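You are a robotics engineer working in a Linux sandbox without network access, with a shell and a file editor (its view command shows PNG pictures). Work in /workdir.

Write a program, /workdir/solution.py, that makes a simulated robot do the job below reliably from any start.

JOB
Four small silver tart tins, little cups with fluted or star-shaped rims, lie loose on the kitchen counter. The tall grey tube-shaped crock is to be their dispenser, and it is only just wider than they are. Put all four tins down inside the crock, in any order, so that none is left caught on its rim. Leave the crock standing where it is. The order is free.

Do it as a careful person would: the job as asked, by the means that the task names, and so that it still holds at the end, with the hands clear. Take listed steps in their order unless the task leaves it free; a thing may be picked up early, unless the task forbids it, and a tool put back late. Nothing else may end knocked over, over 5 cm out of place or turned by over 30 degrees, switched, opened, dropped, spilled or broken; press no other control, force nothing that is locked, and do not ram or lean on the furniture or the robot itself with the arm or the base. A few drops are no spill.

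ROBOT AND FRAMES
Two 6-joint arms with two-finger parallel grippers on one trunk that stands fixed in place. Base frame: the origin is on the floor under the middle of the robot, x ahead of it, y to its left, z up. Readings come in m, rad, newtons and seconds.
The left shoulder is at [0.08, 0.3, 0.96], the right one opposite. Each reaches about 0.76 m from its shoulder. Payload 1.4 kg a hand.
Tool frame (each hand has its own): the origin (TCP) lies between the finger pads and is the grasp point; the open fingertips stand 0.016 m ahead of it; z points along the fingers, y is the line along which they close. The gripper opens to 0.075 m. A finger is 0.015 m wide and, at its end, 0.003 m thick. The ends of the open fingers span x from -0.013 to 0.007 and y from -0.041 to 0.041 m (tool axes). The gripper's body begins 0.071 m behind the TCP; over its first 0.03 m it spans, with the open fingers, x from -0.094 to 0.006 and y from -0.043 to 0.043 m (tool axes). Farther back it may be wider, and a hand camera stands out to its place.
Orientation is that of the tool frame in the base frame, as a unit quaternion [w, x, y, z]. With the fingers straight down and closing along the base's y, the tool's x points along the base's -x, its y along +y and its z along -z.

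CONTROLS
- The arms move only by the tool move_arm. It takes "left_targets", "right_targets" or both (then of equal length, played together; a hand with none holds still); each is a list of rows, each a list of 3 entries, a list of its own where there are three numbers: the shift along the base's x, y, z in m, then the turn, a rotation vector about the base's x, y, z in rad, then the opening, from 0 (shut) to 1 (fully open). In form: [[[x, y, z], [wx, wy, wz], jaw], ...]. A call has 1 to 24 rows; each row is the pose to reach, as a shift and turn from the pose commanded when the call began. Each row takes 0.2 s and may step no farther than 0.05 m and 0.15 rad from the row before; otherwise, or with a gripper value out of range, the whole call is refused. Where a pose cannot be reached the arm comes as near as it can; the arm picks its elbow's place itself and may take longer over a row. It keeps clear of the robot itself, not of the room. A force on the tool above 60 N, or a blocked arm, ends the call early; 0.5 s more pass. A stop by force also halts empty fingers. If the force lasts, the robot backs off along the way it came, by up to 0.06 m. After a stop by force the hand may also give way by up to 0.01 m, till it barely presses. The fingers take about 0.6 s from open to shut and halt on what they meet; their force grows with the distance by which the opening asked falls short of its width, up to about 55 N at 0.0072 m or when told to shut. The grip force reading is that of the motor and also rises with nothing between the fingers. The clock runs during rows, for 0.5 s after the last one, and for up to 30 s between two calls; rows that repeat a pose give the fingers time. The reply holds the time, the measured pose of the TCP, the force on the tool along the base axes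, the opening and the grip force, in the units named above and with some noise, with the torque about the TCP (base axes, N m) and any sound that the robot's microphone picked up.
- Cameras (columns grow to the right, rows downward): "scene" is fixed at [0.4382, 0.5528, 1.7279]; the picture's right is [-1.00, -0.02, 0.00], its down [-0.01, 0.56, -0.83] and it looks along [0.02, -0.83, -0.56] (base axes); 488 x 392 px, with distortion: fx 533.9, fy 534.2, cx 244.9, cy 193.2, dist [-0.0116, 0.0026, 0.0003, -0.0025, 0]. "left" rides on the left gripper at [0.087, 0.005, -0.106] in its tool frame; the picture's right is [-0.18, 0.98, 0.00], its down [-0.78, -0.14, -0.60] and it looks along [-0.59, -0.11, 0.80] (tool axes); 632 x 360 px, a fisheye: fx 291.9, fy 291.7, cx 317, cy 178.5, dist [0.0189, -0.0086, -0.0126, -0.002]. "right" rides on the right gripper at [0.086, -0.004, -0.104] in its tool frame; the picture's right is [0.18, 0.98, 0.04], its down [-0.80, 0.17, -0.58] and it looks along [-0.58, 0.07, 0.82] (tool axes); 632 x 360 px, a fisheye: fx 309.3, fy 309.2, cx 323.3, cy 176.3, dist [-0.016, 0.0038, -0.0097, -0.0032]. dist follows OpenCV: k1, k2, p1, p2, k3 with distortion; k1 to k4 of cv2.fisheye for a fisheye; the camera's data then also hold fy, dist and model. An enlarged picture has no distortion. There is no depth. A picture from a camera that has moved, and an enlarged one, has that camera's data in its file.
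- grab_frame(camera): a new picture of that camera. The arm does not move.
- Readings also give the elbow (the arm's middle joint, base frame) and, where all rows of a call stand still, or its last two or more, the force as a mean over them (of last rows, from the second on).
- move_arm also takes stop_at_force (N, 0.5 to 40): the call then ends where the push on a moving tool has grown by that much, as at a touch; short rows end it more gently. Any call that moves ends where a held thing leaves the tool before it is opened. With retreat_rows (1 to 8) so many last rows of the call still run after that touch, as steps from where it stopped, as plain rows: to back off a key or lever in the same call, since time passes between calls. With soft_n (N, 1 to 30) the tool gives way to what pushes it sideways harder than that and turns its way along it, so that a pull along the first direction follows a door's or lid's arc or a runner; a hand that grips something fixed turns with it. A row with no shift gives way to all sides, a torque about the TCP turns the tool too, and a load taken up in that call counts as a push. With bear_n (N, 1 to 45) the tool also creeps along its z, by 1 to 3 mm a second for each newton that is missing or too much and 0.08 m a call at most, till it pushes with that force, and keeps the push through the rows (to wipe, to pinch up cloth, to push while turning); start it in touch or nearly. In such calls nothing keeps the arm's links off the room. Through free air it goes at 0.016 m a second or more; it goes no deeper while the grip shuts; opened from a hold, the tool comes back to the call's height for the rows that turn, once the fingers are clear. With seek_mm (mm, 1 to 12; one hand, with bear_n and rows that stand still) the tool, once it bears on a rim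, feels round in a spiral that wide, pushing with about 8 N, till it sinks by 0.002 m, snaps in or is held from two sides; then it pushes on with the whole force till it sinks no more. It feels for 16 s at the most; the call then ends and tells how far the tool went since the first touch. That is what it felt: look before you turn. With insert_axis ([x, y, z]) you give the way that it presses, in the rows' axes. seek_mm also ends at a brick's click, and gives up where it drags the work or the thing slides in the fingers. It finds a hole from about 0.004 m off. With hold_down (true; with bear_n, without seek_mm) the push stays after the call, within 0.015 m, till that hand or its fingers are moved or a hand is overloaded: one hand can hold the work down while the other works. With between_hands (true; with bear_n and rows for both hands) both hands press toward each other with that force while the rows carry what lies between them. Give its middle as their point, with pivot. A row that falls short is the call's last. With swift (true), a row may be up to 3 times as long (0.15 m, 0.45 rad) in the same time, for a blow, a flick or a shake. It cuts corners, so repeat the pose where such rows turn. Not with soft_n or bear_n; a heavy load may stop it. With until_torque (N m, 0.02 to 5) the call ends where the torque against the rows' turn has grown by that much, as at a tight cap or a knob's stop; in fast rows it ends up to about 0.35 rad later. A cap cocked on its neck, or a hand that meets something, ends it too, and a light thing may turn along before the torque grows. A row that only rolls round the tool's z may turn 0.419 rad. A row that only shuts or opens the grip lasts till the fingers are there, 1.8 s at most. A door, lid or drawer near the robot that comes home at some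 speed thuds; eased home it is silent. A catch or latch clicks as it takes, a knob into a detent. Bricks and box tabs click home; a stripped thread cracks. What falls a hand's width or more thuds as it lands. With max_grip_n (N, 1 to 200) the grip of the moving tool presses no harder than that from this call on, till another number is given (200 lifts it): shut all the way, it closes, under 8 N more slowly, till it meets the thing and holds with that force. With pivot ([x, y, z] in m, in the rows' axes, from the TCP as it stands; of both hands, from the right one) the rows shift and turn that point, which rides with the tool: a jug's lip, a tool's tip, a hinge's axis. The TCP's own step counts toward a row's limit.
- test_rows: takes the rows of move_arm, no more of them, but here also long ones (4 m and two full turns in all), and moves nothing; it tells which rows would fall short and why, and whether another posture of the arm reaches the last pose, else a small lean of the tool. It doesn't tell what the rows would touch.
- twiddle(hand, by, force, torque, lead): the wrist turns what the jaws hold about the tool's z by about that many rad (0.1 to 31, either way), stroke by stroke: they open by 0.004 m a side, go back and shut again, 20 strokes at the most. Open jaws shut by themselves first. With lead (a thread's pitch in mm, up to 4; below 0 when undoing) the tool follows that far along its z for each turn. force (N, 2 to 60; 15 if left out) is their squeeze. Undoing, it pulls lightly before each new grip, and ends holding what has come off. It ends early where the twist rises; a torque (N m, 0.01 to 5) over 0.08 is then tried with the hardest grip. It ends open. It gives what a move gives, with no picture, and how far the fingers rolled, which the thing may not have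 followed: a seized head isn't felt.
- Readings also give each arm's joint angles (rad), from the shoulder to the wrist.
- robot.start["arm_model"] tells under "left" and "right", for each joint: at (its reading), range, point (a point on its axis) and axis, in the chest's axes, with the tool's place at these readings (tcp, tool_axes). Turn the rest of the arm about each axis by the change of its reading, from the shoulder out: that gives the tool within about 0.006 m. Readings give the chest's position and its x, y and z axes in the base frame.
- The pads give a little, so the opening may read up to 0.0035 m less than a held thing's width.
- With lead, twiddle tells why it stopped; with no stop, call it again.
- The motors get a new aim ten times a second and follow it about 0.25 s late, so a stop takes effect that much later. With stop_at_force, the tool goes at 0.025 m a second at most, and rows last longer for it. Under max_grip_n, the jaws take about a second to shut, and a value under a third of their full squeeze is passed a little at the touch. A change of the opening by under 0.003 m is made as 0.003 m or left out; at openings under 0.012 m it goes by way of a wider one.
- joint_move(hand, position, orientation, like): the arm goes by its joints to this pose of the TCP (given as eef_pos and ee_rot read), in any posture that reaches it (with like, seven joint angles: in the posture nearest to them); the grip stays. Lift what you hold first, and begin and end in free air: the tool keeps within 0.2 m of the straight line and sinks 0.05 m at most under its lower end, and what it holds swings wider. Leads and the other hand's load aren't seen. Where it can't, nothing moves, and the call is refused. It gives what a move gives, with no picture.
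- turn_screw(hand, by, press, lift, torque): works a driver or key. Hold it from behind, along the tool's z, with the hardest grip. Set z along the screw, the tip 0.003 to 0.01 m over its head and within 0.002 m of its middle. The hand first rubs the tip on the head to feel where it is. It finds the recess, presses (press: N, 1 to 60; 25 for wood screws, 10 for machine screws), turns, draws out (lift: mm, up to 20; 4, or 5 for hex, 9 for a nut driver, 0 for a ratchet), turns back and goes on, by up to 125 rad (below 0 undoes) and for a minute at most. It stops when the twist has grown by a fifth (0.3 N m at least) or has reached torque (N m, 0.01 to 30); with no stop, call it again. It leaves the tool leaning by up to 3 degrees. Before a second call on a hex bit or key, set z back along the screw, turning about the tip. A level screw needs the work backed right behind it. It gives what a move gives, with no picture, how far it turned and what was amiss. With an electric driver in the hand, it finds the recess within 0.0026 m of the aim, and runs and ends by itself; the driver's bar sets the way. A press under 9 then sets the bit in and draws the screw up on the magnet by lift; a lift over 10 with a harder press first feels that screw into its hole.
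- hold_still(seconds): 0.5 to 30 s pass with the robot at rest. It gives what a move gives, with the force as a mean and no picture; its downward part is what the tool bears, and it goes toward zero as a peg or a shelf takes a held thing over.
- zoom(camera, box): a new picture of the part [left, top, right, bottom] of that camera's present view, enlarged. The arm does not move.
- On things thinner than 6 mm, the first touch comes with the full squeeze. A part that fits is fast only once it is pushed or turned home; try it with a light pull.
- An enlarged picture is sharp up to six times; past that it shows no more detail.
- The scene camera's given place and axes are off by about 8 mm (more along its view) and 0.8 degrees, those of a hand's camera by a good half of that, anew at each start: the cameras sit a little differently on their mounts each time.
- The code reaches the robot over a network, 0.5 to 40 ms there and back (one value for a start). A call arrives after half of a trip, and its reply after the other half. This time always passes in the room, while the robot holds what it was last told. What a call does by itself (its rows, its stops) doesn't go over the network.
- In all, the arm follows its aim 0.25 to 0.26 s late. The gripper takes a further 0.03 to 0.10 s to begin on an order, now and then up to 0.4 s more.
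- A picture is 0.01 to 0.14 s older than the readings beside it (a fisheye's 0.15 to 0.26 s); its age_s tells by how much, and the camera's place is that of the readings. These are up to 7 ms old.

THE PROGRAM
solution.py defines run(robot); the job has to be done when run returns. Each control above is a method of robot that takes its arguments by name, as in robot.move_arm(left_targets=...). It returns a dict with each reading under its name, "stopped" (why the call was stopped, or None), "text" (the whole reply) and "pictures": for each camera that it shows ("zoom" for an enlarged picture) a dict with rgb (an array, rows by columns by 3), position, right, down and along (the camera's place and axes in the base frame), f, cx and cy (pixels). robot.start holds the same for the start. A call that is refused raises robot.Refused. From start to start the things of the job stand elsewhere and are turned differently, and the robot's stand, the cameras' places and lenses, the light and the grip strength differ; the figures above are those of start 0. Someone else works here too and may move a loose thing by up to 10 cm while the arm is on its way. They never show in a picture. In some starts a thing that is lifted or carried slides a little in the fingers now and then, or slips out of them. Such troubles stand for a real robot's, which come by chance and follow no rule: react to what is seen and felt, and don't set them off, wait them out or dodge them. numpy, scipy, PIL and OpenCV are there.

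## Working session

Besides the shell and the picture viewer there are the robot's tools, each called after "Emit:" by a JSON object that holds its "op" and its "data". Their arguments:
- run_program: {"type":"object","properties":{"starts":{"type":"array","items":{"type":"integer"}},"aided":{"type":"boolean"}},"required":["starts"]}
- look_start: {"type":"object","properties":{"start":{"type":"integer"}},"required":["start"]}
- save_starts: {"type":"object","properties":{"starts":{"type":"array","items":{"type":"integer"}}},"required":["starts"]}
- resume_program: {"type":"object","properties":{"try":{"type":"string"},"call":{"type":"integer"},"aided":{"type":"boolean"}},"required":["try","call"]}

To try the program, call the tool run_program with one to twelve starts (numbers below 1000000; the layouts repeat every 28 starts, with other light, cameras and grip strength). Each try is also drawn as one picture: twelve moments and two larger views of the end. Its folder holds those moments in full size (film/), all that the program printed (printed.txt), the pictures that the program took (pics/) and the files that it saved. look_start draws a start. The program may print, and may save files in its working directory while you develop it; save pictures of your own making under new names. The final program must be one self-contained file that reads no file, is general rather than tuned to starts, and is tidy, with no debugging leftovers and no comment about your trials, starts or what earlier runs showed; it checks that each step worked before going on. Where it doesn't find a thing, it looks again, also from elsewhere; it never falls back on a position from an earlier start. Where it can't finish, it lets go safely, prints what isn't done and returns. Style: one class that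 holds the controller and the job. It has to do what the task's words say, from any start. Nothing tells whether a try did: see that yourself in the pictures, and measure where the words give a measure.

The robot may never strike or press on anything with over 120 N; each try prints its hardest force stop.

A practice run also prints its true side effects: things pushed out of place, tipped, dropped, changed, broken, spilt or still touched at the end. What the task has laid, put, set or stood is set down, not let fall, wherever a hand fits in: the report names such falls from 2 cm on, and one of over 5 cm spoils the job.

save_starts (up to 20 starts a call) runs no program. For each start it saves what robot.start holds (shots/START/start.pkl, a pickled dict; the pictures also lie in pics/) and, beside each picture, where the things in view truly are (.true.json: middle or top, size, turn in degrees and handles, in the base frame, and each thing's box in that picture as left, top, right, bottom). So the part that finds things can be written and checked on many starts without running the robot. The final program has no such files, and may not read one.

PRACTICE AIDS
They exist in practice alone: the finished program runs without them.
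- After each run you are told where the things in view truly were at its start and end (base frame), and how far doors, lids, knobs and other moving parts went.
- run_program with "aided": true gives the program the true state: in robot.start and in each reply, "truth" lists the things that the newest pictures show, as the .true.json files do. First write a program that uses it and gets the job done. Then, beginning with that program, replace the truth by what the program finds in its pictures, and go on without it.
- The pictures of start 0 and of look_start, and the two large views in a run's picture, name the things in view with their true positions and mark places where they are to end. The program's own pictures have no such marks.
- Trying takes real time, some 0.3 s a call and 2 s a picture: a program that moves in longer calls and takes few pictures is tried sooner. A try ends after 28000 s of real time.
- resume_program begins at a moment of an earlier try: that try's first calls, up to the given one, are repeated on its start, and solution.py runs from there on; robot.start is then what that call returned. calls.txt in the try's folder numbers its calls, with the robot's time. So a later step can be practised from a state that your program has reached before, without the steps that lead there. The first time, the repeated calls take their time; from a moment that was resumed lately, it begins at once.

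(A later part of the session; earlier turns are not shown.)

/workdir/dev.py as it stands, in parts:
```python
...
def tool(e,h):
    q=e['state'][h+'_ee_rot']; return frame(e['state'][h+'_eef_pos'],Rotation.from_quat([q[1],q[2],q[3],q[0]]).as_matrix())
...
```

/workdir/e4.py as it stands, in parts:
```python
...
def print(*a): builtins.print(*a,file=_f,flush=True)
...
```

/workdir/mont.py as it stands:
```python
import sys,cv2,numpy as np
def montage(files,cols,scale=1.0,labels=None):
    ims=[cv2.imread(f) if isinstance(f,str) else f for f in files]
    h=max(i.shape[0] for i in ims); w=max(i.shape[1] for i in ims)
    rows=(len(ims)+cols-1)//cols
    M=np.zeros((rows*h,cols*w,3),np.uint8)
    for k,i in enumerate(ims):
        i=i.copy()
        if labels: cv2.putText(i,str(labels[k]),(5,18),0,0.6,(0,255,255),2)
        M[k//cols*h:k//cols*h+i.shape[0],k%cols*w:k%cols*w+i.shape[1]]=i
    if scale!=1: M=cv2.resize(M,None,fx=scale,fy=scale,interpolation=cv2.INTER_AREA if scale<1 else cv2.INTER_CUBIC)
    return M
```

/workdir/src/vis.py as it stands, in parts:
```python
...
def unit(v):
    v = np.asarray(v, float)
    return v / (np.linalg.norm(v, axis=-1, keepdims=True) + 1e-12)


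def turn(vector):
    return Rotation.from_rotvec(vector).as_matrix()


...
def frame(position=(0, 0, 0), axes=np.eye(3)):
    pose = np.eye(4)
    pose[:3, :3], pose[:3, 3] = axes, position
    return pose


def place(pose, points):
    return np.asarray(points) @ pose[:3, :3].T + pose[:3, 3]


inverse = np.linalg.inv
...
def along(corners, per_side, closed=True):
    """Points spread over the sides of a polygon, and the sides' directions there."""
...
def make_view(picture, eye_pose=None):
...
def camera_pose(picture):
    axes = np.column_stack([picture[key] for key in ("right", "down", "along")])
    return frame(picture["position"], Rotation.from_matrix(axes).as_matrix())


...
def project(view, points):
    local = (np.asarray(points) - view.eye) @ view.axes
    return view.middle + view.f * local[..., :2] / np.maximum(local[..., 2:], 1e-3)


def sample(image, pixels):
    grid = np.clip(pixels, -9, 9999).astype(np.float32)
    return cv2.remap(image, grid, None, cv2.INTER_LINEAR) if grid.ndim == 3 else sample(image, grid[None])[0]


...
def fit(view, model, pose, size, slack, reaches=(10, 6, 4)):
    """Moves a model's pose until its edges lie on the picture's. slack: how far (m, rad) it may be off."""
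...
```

View /workdir/v/z.jpg

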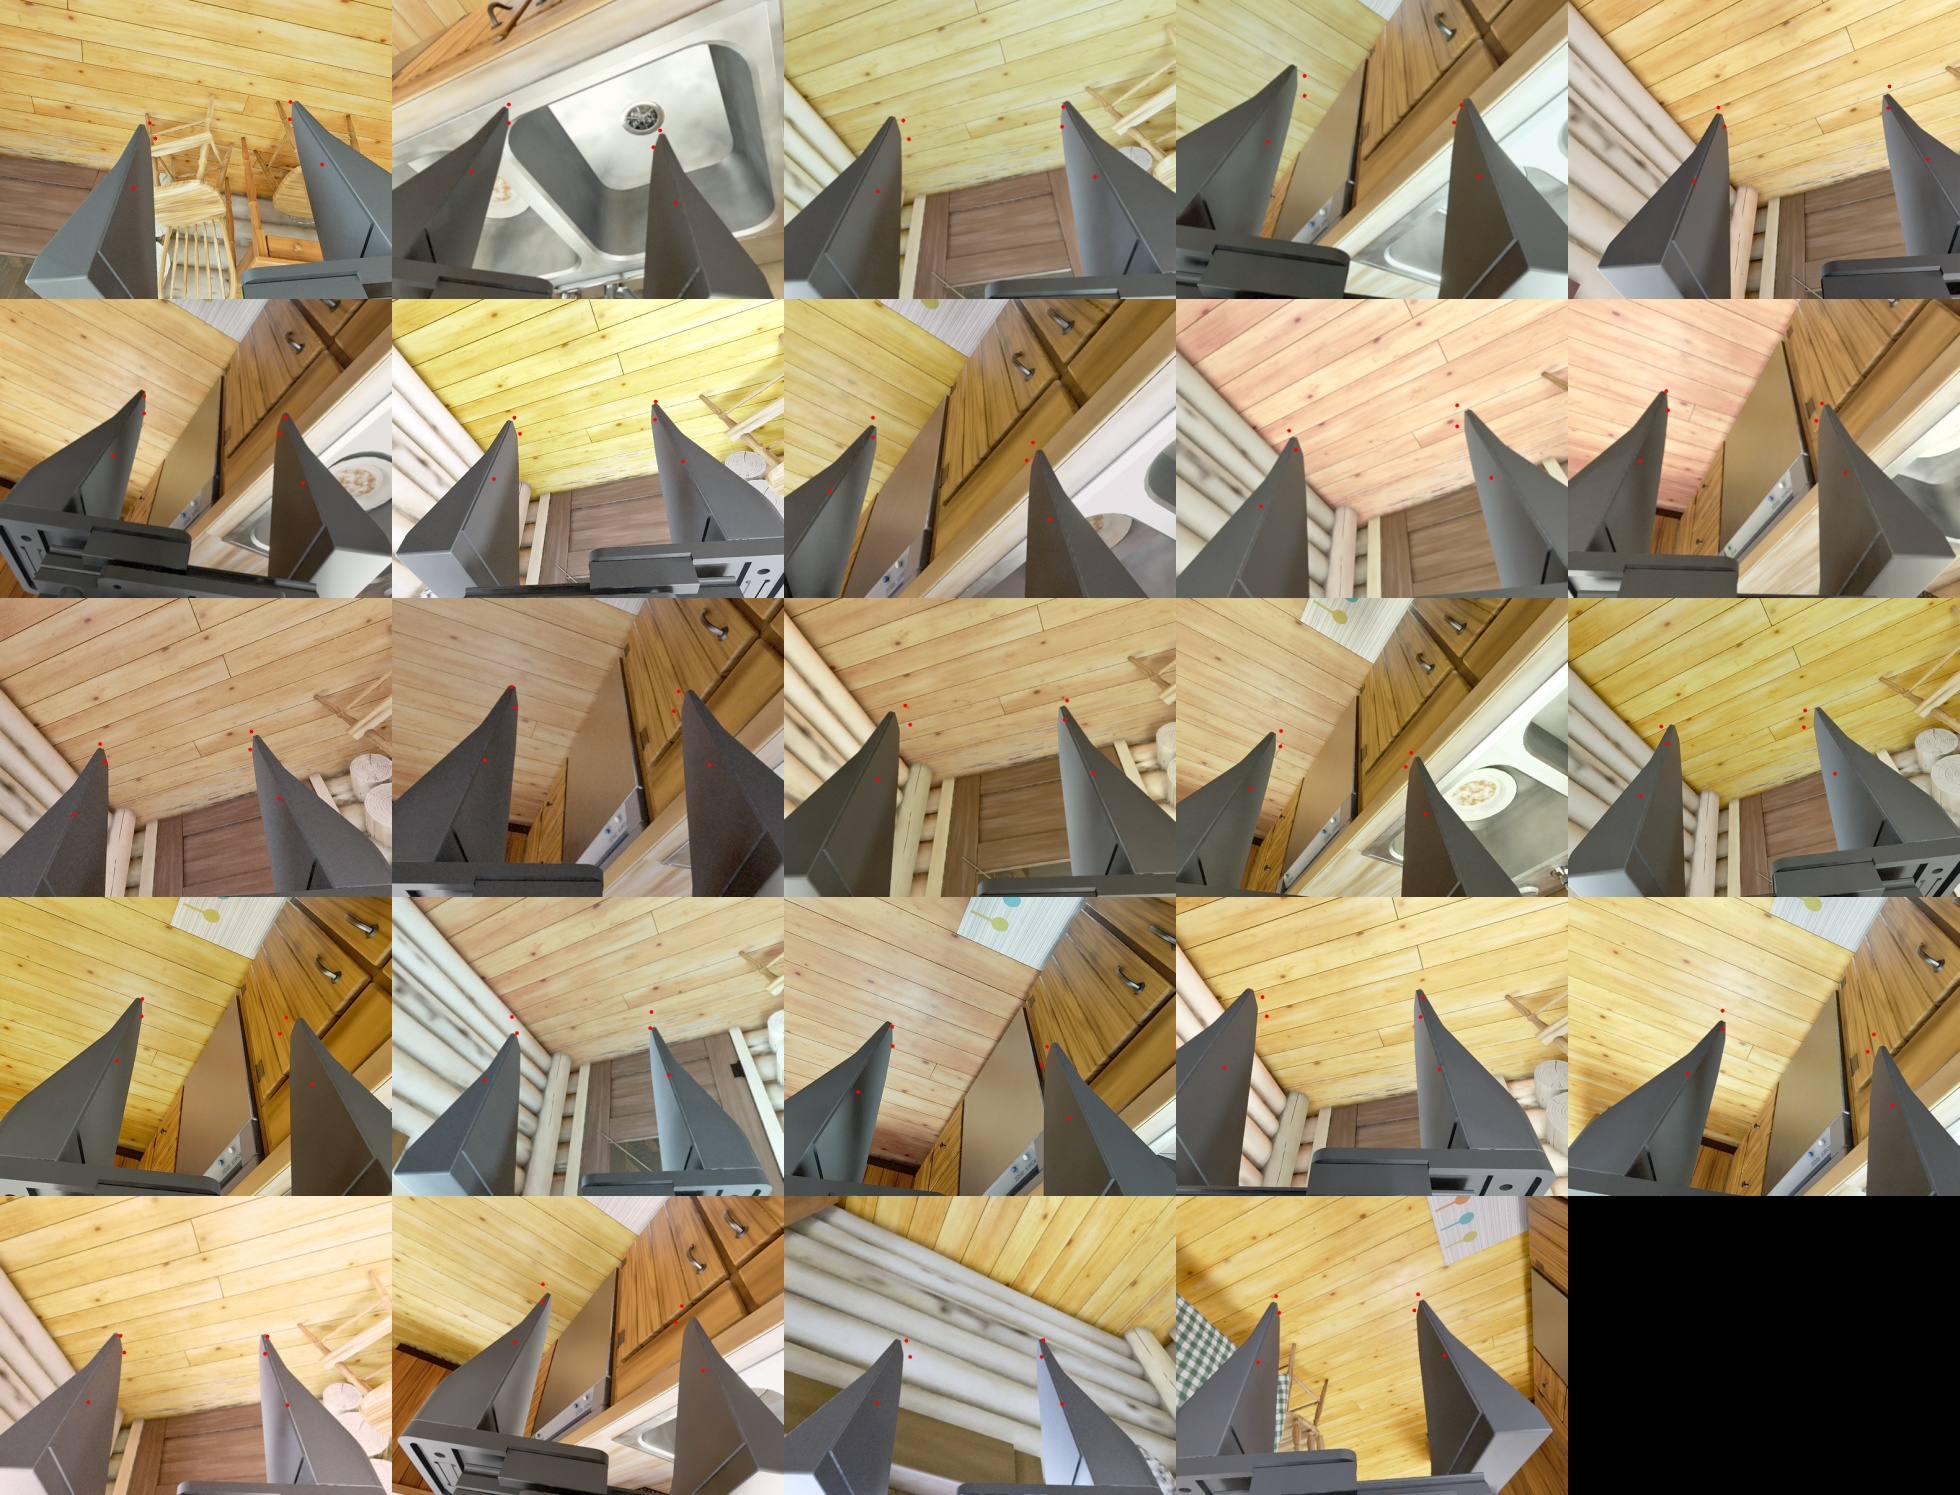

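```bash
cd /workdir && cat > t5.py <<'E'
from dev import *
from scipy.optimize import least_squares, minimize
cams=[]
for s in (0,1,2,3,4,5,7,8,9,11,13,20):
    L=pickle.load(open(f'runs/007_start{s}/log.pkl','rb'))
    for h in ('left','right'):
        vs=[]
        for e in L:
            if e['tag'] in (h+'z:park',h+'z:up',h+'z:far'):
                X=inverse(tool(e,h))@camera_pose(e['pic'])
                g=cv2.GaussianBlur(np.log(e['pic']['rgb'].astype(np.float32).mean(2)+30),(0,0),0.8)
                vs.append(SimpleNamespace(g=g,rgb=e['pic']['rgb'],f=e['pic']['f'],middle=np.array([e['pic']['cx'],e['pic']['cy']]),X=X,o=e['state'][h+'_opening']))
        print(s,h,[(v.X[:3,3]*1000).round(1) for v in vs],[v.o for v in vs])
        cams.append(vs)
pickle.dump(cams,open('v/fingercams.pkl','wb'))
E
python3 t5.py
cat > t6.py <<'E'
from dev import *
cams=pickle.load(open('v/fingercams.pkl','rb'))
# rectify onto x=0.006 plane (outer edge) and y=+-o/2 plane (slanted edge)
ims=[]
for vs in cams[:24:3]:
    v=vs[1]; v.eye=v.X[:3,3]; v.axes=v.X[:3,:3]
    ys,zs=np.meshgrid(np.arange(-0.08,0.08,0.00025),np.arange(0.03,-0.07,-0.00025))
    im=sample(v.rgb,project(v,np.dstack([ys*0+0.006,ys,zs])))
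    im=(255*(im/255.)**0.6).astype(np.uint8)[...,::-1].copy()
    im[::40]=im[::40]//2; im[:,::40]=im[:,::40]//2; im[120]=(0,0,255); im[:,320]=(0,0,255)
    ims.append(im)
cv2.imwrite('v/z.jpg',montage(ims,3))
E
python3 t6.py
```

```text
0 left [array([  87. ,    5.1, -106.2]), array([  87.1,    4.7, -106. ])] [0.075, 0.075]
0 right [array([  86.9,   -3.1, -104.8]), array([  86.9,   -2.9, -104.7]), array([  86.6,   -2.8, -105.2])] [0.075, 0.075, 0.0228]
1 left [array([  79.5,    5.6, -102.7]), array([  79.1,    5.3, -102.7]), array([  79.6,    5.5, -102.7])] [0.075, 0.075, 0.022]
1 right [array([  79.5,   -5.6, -103.5]), array([  79.7,   -5.3, -103.7]), array([  79.6,   -5.6, -103.9])] [0.075, 0.075, 0.0225]
2 left [array([  77.1,    3.3, -102.9]), array([  77.1,    4.1, -102.6]), array([  77.5,    3.8, -103. ])] [0.0751, 0.0751, 0.0229]
2 right [array([  82.7,   -4. , -106. ]), array([  83. ,   -4.2, -105.8]), array([  83.1,   -4.3, -106.2])] [0.0751, 0.0751, 0.0229]
3 left [array([  81.1,    7. , -107.3]), array([  80.8,    6.9, -107.6]), array([  80.9,    7.2, -107.5])] [0.075, 0.075, 0.022]
3 right [array([  86.2,   -0.7, -102.7]), array([  86.3,   -0.8, -102.7]), array([  86.3,   -1.3, -102.8])] [0.075, 0.075, 0.0229]
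4 left [array([  79.8,   11.5, -105.2]), array([  79.5,   11.6, -105.5]), array([  80. ,   11.5, -105.6])] [0.075, 0.075, 0.022]
4 right [array([  86.5,   -7.7, -105.7]), array([  86.3,   -7.4, -106.1]), array([  86. ,   -7. , -106.1])] [0.075, 0.075, 0.0228]
5 left [array([  86.6,    7.5, -107.8]), array([  86.4,    7.3, -107.6]), array([  86.6,    7.6, -107.4])] [0.075, 0.075, 0.0231]
5 right [array([  80.2,   -4.9, -104.2]), array([  80. ,   -5.2, -103.5]), array([  80.3,   -5.2, -104.1])] [0.075, 0.075, 0.0222]
7 left [array([  86.6,    4.7, -106.5]), array([  86.8,    5. , -106.8]), array([  86.8,    4.3, -106.8])] [0.075, 0.075, 0.0226]
7 right [array([  88.9,   -5.2, -108. ]), array([  89. ,   -5.3, -108.1]), array([  89. ,   -5.4, -107.9])] [0.075, 0.075, 0.0221]
8 left [array([  84.1,    4.2, -101.7]), array([  84.2,    4.2, -101.8]), array([  84.2,    4. , -101.9])] [0.075, 0.075, 0.0223]
8 right [array([  83. ,  -12.9, -107.9]), array([  82.9,  -12.9, -107.9]), array([  82.8,  -12.9, -107.8])] [0.075, 0.075, 0.0228]
9 left [array([  88.7,   12.8, -107. ]), array([  88.2,   13.1, -107.2]), array([  88.2,   12.8, -107.2])] [0.0751, 0.0751, 0.0221]
9 right [array([  82.6,   -4. , -107.7]), array([  82.6,   -3.8, -107.8]), array([  82.7,   -3.8, -107.8])] [0.0751, 0.0751, 0.0228]
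11 left [array([  83.4,   14.7, -106.5]), array([  83.8,   14.5, -106.8]), array([  83.5,   14.7, -106.6])] [0.0749, 0.0749, 0.0221]
11 right [array([  82.1,   -2.6, -105.6]), array([  82.3,   -2.6, -105.6]), array([  82. ,   -2.5, -105.7])] [0.0749, 0.0749, 0.0224]
13 left [array([  85.5,    9. , -104. ]), array([  85.4,    9.5, -103.7]), array([  85.4,    9.7, -104. ])] [0.075, 0.075, 0.0225]
13 right [array([  78.1,   -9. , -102.6]), array([  78. ,   -8.7, -102.8]), array([  78.3,   -8.6, -102.8])] [0.075, 0.075, 0.0221]
20 left [array([  86.8,    9.7, -106.8]), array([  87.1,    9.7, -107.2]), array([  86.6,    9.4, -107.2])] [0.0749, 0.0749, 0.0224]
20 right [array([  87.2,   -7.5, -105.7]), array([  86.9,   -6.9, -105.5])] [0.0749, 0.0749]
```

View /workdir/v/z.jpg

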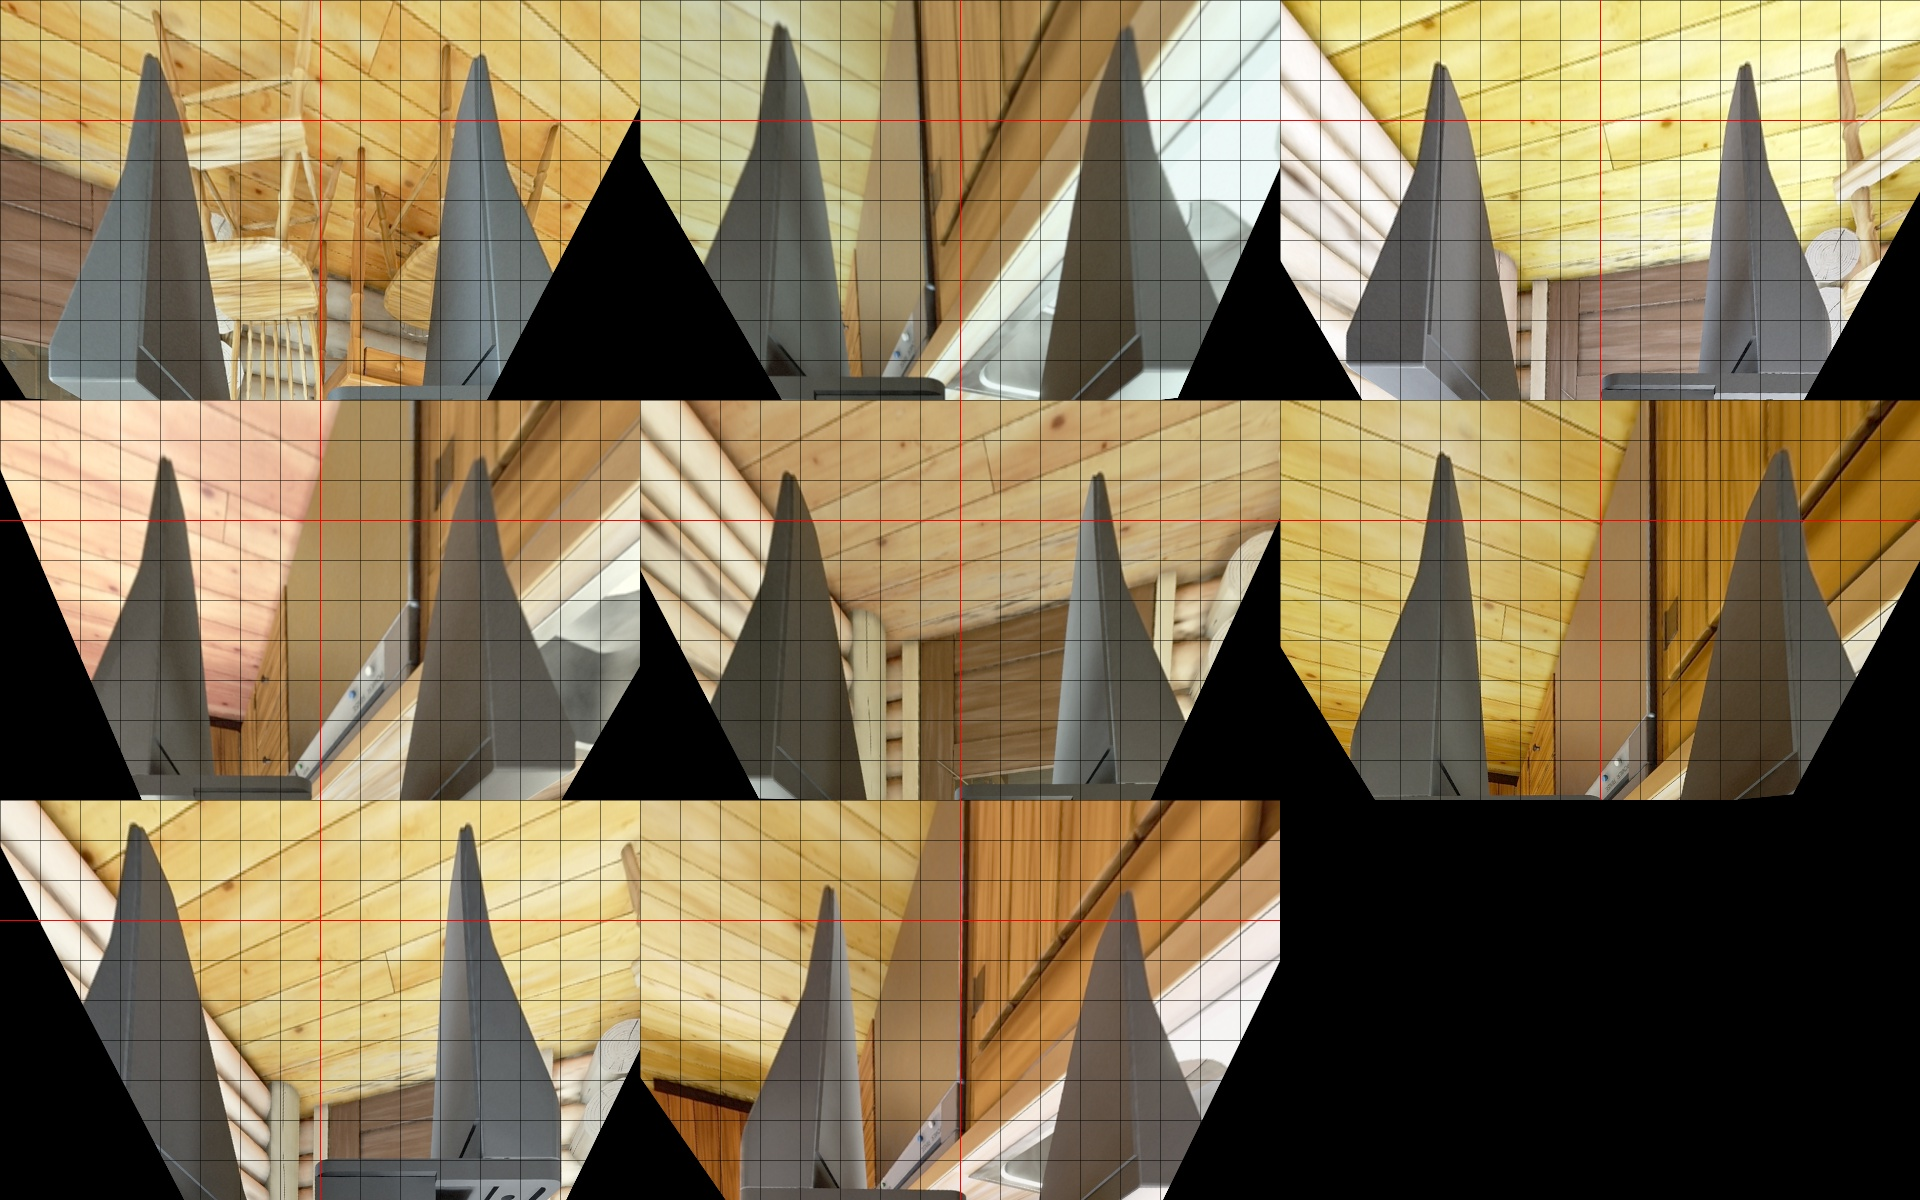

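```bash
cd /workdir && cat > t7.py <<'E'
from dev import *
from scipy.optimize import least_squares, minimize
cams=pickle.load(open('v/fingercams.pkl','rb'))
F=np.array([[0.006,0.022,-0.043],[0.006,0.0075,-0.013],[0.005,0.0025,0.014],[0.005,0,0.014],[-0.005,0,0.015],[-0.015,0.0005,0.008],[-0.045,0.002,-0.025]])
PER=[12,12,3,4,4,14]
def model(F,o):
    P=[];W=[]
    for sg in(1,-1):
        C=(F+[0,o/2,0])*[1,sg,1]
        for i,n in enumerate(PER):
            p,w=along(C[i:i+2],n,False); P.append(p); W.append(w*sg)
    return np.vstack(P),np.vstack(W)
def proj(v,P,t,r=None):
    A=v.X[:3,:3] if r is None else turn(r)@v.X[:3,:3]
    l=(P-v.X[:3,3]-t)@A
    return v.middle+v.f*l[...,:2]/l[...,2:]
def normals(v,P,W,t,r=None):
    a=proj(v,P,t,r); return a,unit(proj(v,P+1e-4*W,t,r)-a)[...,::-1]*[1,-1]
for vs in cams:
    m=frame(np.mean([v.X[:3,3] for v in vs],0),Rotation.from_matrix([v.X[:3,:3] for v in vs]).mean().as_matrix())
    for v in vs: v.X=m
def coarse(v,F):
    P,W=model(F,v.o); t=np.zeros(3); n=normals(v,P,W,t)[1]
    for step,k,gap in((0.0015,7,5),(0.0005,4,2.5),(0.0002,4,1.2)):
        T=t+np.mgrid[-k:k+1,-k:k+1,-k:k+1].reshape(3,-1).T*step
        px=proj(v,P,T[:,None])
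        sc=np.tanh((sample(v.g,px-gap*n)-sample(v.g,px+gap*n))/0.5).mean(1)
        t=T[sc.argmax()]
    return t,sc.max()
T=[]
for vs in cams:
    r=[coarse(v,F) for v in vs]; T.append(np.r_[r[1][0],0,0,0])
T=np.array(T)
for reach in(8,5,3,2,2):
    obs=[]
    for i,vs in enumerate(cams):
        for v in vs:
            P,W=model(F,v.o); a,n=normals(v,P,W,T[i,:3],T[i,3:])
            st=np.arange(-reach,reach+0.01,0.1); px=a[:,None]+st[:,None]*n[:,None]
            pr=np.exp(sample(v.g,px-0.7*n[:,None]))-np.exp(sample(v.g,px+0.7*n[:,None]))
            k=pr.argmax(1); ok=(pr.max(1)>10)&(a>12).all(1)&(a<620).all(1)
            obs.append((i,v,a+st[k][:,None]*n,n,ok))
    F0=F.copy()
    def res(x):
        F=x[:F0.size].reshape(-1,3); T=x[F0.size:].reshape(-1,6); out=[]; M={}
        for i,v,q,n,ok in obs:
            if v.o not in M: M[v.o]=model(F,v.o)[0]
            out.append((((proj(v,M[v.o],T[i,:3],T[i,3:])-q)*n).sum(1))[ok]/1.5)
        return np.r_[np.concatenate(out),(T/np.repeat([0.003,0.005],3)).ravel(),(F-F0).ravel()/0.001]
    s=least_squares(res,np.r_[F.ravel(),T.ravel()],loss='soft_l1',x_scale=1e-3,max_nfev=8)
    F=s.x[:F0.size].reshape(-1,3); T=s.x[F0.size:].reshape(-1,6)
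    print(reach,np.median(np.abs(s.fun))*1.5)
print(np.round(F*1000,1)); print((T*1000).round(1)); print(T.mean(0)*1000,T.std(0)*1000)
for vs,t in zip(cams,T):
    print([(np.round((a-t[:3])*1000,1).tolist(),round(float(b),2)) for a,b in (coarse(v,F) for v in vs)])
pickle.dump((F,T),open('v/finger.pkl','wb'))
E
time python3 t7.py
```

```text
8 0.2603250212267454
5 0.1559503702081965
3 0.14760254556186433
2 0.13987342550361714
2 0.13674829662120502
[[  6.3  20.8 -44. ]
 [  6.1   7.7 -12.1]
 [  5.9   2.8  15.8]
 [  5.5   0.   15.1]
 [ -5.    0.   15.2]
 [-17.3  -0.    1.6]
 [-43.    1.7 -26.8]]
[[ -5.   -0.2   4.6  -3.9   7.5  -4. ]
 [  0.6   0.5  -0.3   2.1   2.7   1.6]
 [ -4.9   1.9   3.3   1.5  -5.2  -1.4]
 [ -7.    1.6   4.6  -1.1  -4.   -5.3]
 [  6.6  -0.3  -6.3  -7.9   0.4  -8.5]
 [ -1.4   0.3  -6.2   1.5   4.8  -7.2]
 [  1.6   2.4  -1.6   2.6  -2.8  -0.1]
 [  2.4  -1.9   1.7  -3.5  -2.7   6. ]
 [  2.3  -3.   -0.3  -3.9   0.3   2.7]
 [ -0.9   0.1   0.5   2.9   1.5   0.6]
 [  2.   -0.2  -1.3   6.1   0.4   1.7]
 [ -1.4  -2.7   3.2  -4.7 -13.5   0.6]
 [ -0.6   3.1   1.5  -6.1   9.7  -5.6]
 [ -5.   -0.8   7.3  -4.9   5.5  -7.8]
 [  1.9  -5.6  -4.    0.   -4.4   3.3]
 [ -5.8  -2.6   7.8  -9.   -1.5   0.9]
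 [  9.6  -1.3  -0.1 -10.6  -1.9  -0.2]
 [ -4.2  -1.6   1.4  -8.1  -1.1  -0.9]
 [ -3.8   2.8  -1.6  -4.2  -2.9  -3.4]
 [  2.1  -2.6   4.1   1.    1.9  -2.9]
 [  2.1   2.6  -5.1   3.   -2.5  -4.2]
 [  2.7  -4.5   1.8   5.9   1.5  -6. ]
 [ -1.2   3.1  -1.    0.6   1.4  -3.9]
 [  0.3   0.1   0.8   2.   11.4  -0.2]]
[-0.294539   -0.36641312  0.61544609 -1.60981257  0.27515565 -1.843431  ] [3.90765958 2.36989774 3.68610668 4.62115386 5.11826578 3.71920092]
[([0.7, 0.9, 0.5], 0.65), ([0.5, 0.7, 1.3], 0.64)]
[([0.2, -0.3, 0.6], 0.79), ([0.2, -0.3, 0.6], 0.81), ([0.5, -0.3, 0.1], 0.63)]
[([-0.4, -0.1, -0.1], 0.83), ([-0.4, 0.0, -0.1], 0.64), ([-0.5, -0.1, -0.0], 0.81)]
[([-0.4, 0.6, 0.2], 0.82), ([-0.3, 0.6, -0.0], 0.76), ([0.1, 0.6, -0.8], 0.79)]
[([0.2, 1.8, -0.4], 0.79), ([0.4, 1.8, -0.4], 0.64), ([-0.9, 1.5, 1.9], 0.8)]
[([0.4, 0.7, 1.0], 0.79), ([0.6, 0.7, 0.8], 0.79), ([1.5, 0.4, -1.5], 0.75)]
[([-0.3, -0.3, 0.2], 0.86), ([-0.5, -0.2, 0.8], 0.77), ([-1.7, -0.4, 2.8], 0.87)]
[([-0.2, -0.4, -0.2], 0.66), ([-0.4, -0.4, 0.3], 0.68), ([0.8, -0.4, -1.9], 0.69)]
[([0.0, 0.0, 0.7], 0.73), ([0.0, 0.0, 0.6], 0.63), ([-0.5, 0.0, 1.2], 0.76)]
[([0.2, -0.4, 0.4], 0.76), ([0.1, -0.4, 0.7], 0.67), ([1.5, -0.4, -2.2], 0.7)]
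[([0.0, -0.8, 0.3], 0.84), ([-0.4, -1.0, 1.5], 0.57), ([1.0, -0.6, -1.4], 0.78)]
[([-1.1, 0.4, -1.2], 0.71), ([-1.1, 0.4, -1.1], 0.62), ([1.5, 0.2, -6.4], 0.51)]
[([0.6, 1.2, 1.4], 0.77), ([-0.2, 0.9, 3.2], 0.53), ([3.2, 1.6, -3.2], 0.55)]
[([0.5, 1.3, 0.7], 0.74), ([0.5, 1.3, 0.7], 0.75), ([1.7, 1.3, -1.5], 0.78)]
[([-0.4, -0.4, -0.2], 0.81), ([-0.5, -0.4, 0.1], 0.63), ([-2.3, -0.4, 3.2], 0.61)]
[([-0.2, 0.8, 0.5], 0.59), ([-0.1, 0.8, -0.0], 0.6), ([2.6, 0.1, -5.0], 0.59)]
[([0.0, 1.1, -0.6], 0.71), ([-1.6, 0.3, 3.3], 0.52), ([-0.4, 1.1, 1.0], 0.68)]
[([0.0, 0.9, -0.1], 0.81), ([-0.2, 0.9, 0.4], 0.57), ([0.0, 0.9, -0.3], 0.82)]
[([-0.4, 0.9, 0.1], 0.82), ([-0.5, 0.7, 0.5], 0.72), ([-0.1, 0.9, -0.2], 0.71)]
[([0.1, 0.3, 0.7], 0.84), ([0.1, 0.3, 0.7], 0.74), ([-0.1, 0.1, 0.9], 0.84)]
[([-0.7, 0.2, 1.0], 0.59), ([-1.0, -0.1, 2.3], 0.49), ([-0.6, 0.2, 0.3], 0.6)]
[([0.1, 0.2, 0.8], 0.73), ([-0.5, 0.6, 2.9], 0.49), ([1.5, -0.2, -1.6], 0.82)]
[([0.0, 0.4, 0.6], 0.7), ([-0.1, 0.3, 0.9], 0.52), ([3.8, 0.9, -6.7], 0.46)]
[([0.6, -0.1, 2.4], 0.66), ([0.9, -0.1, 1.4], 0.77)]
real	0m22.256s
user	0m26.547s
sys	0m0.591s
```

```bash
cd /workdir && cat >> src/vis.py <<'E'


FINGER = np.array([[6, 26, -64], [6, 26, -56], [6.3, 20.8, -44], [6.1, 7.7, -12.1], [5.9, 2.8, 15.8], [5.5, 0, 15.1],
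                   [-5, 0, 15.2], [-17.3, 0, 1.6], [-43, 1.7, -26.8], [-75, 3.5, -62]]) / 1000


def fingers(opening):
    return [(FINGER + [0, opening / 2, 0]) * [1, side, 1] for side in (1, -1)]


def mask_hand(view, tool, opening):
    hand = np.zeros(view.free.shape, np.uint8)
    for finger in fingers(opening):
        root = [finger[0, 0], finger[-1, 1], finger[0, 2]]
        parts = [[root, a, b] for a, b in zip(finger, finger[1:])]
        parts.append([[x, y, -0.062] for x, y in ((0.008, 0), (0.008, finger[0, 1]), (-0.1, finger[0, 1]), (-0.1, 0))])
        parts.append([[0.008, y, z] for y, z in ((0, -0.062), (finger[0, 1], -0.062), (finger[0, 1] * 2, -0.11), (0, -0.11))])
        for part in parts:
            cv2.fillConvexPoly(hand, np.int32(project(view, place(tool, part))), 1)
    view.free[cv2.dilate(hand, np.ones((9, 9))) > 0] = 0


def find_mount(picture, mount, opening):
    """The camera's pose in the tool frame, corrected by where its own dark fingers show."""
    view = make_view(picture, mount)
    one, other = fingers(opening)
    points, ways = (np.vstack(part) for part in zip(along(one[2:-1], 8, False), along(other[-2:1:-1], 8, False)))
    inward = 5 * unit(project(view, points + 1e-4 * ways) - project(view, points))[:, ::-1] * [1, -1]
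    shifts = np.mgrid[-9:10, -7:8, -9:10].reshape(3, -1).T * 0.0015
    pixels, grey = project(view, points + shifts[:, None]), view.tone.mean(2)
    contrast = np.tanh(2 * (sample(grey, pixels - inward) - sample(grey, pixels + inward))).mean(1)
    found = fit(view, lambda eye: np.stack([points, points, ways], 1), frame(shifts[contrast.argmax()]), 1, (0.005, 0.004))
    return inverse(found.pose) @ mount, found
E
cat > t8.py <<'E'
from dev import *
F,T=pickle.load(open('v/finger.pkl','rb')); cams=pickle.load(open('v/fingercams.pkl','rb'))
ims=[];mounts={}
i=0
for s in (0,1,2,3,4,5,7,8,9,11,13,20):
    L=pickle.load(open(f'runs/007_start{s}/log.pkl','rb'))
    for h in ('left','right'):
        out=[]
        true=cams[i][0].X.copy(); true[:3,3]+=T[i,:3]; true[:3,:3]=turn(T[i,3:])@true[:3,:3]; i+=1
        mounts[s,h]=true
        for e in L:
            if e['tag'] in (h+'z:park',h+'z:up',h+'z:far'):
                X=inverse(tool(e,h))@camera_pose(e['pic']); t0=time.time()
                M,r=find_mount(e['pic'],X,e['state'][h+'_opening'])
                out.append((np.round((M@inverse(true))[:3,3]*1000,1).tolist(),round(float(r.quality),2)))
                last=e
        print(s,h,out,round(time.time()-t0,2))
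        v=make_view(last['pic'],M); mask_hand(v,np.eye(4),last['state'][h+'_opening'])
        im=v.rgb[...,::-1].copy(); im[v.free==0,2]=160; ims.append(cv2.resize(im,(300,300)))
pickle.dump(mounts,open('v/mounts.pkl','wb'))
cv2.imwrite('v/z.jpg',montage(ims,6))
E
python3 t8.py
```

```text
0 left [([0.1, -0.3, 0.4], 0.9), ([0.1, -0.3, 0.4], 0.9)] 0.06
0 right [([-0.1, 0.1, 0.7], 0.87), ([-0.1, 0.1, 0.6], 0.87), ([-0.1, 0.2, 0.5], 0.84)] 0.06
1 left [([0.1, -0.0, 0.4], 0.84), ([0.2, -0.0, 0.3], 0.89), ([-0.3, -0.1, 1.3], 0.77)] 0.06
1 right [([0.2, 0.0, 0.2], 0.82), ([0.2, 0.1, 0.1], 0.83), ([0.3, 0.0, -0.1], 0.82)] 0.06
2 left [([0.2, 0.5, 0.4], 0.88), ([0.3, 0.6, 0.4], 0.87), ([-0.4, 0.4, 1.6], 0.84)] 0.06
2 right [([0.1, 0.1, 0.5], 0.84), ([0.1, 0.2, 0.4], 0.87), ([-0.2, 0.1, 1.0], 0.86)] 0.06
3 left [([-0.2, 0.2, 0.3], 0.91), ([-0.2, 0.2, 0.3], 0.93), ([-0.5, 0.1, 0.9], 0.85)] 0.05
3 right [([0.1, -0.2, 0.2], 0.84), ([0.1, -0.2, 0.2], 0.87), ([0.2, -0.1, 0.1], 0.88)] 0.06
4 left [([0.0, -0.1, 0.3], 0.87), ([0.1, -0.1, 0.2], 0.86), ([-0.6, -0.2, 1.1], 0.85)] 0.06
4 right [([-0.2, -0.1, 0.2], 0.88), ([-0.1, -0.0, 0.1], 0.85), ([-0.3, 0.0, 0.2], 0.79)] 0.06
5 left [([-0.1, -0.1, 0.3], 0.92), ([-0.1, -0.1, 0.2], 0.9), ([0.3, -0.0, -0.4], 0.91)] 0.06
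5 right [([-0.1, -0.0, 0.4], 0.81), ([-0.0, -0.0, 0.3], 0.84), ([0.1, -0.1, -0.0], 0.83)] 0.06
7 left [([-0.0, -0.0, 0.1], 0.88), ([0.0, 0.0, 0.1], 0.85), ([-0.0, -0.1, 0.3], 0.75)] 0.07
7 right [([-0.0, 0.1, 0.5], 0.83), ([0.0, 0.0, 0.3], 0.9), ([-0.4, -0.0, 1.1], 0.85)] 0.06
8 left [([0.2, 0.0, 0.3], 0.89), ([0.3, 0.1, 0.0], 0.91), ([0.2, 0.1, 0.2], 0.87)] 0.07
8 right [([0.0, 0.0, 0.2], 0.89), ([-0.0, 0.0, 0.3], 0.91), ([0.6, -0.2, -0.7], 0.86)] 0.07
9 left [([-0.2, -0.1, 0.4], 0.88), ([-0.0, 0.1, 0.2], 0.82), ([-0.1, -0.1, 0.1], 0.83)] 0.07
9 right [([0.1, 0.1, 0.4], 0.88), ([0.1, 0.1, 0.2], 0.88), ([-0.5, 0.0, 1.3], 0.89)] 0.07
11 left [([0.2, 0.1, 0.3], 0.92), ([0.2, 0.1, 0.3], 0.91), ([0.6, 0.2, -0.6], 0.75)] 0.06
11 right [([-0.0, 0.2, 0.4], 0.86), ([-0.0, 0.2, 0.3], 0.88), ([-0.5, 0.2, 1.0], 0.86)] 0.07
13 left [([0.1, 0.2, 0.2], 0.87), ([0.1, 0.4, 0.4], 0.89), ([-0.1, 0.3, 0.5], 0.87)] 0.07
13 right [([0.1, 0.3, 0.3], 0.87), ([0.2, 0.2, -0.1], 0.88), ([0.7, 0.2, -0.6], 0.84)] 0.06
20 left [([0.1, -0.1, 0.0], 0.86), ([-0.0, -0.1, 0.1], 0.81), ([0.2, -0.1, -0.2], 0.89)] 0.07
20 right [([-0.3, 0.2, 0.7], 0.82), ([-0.3, 0.2, 0.7], 0.85)] 0.06
```

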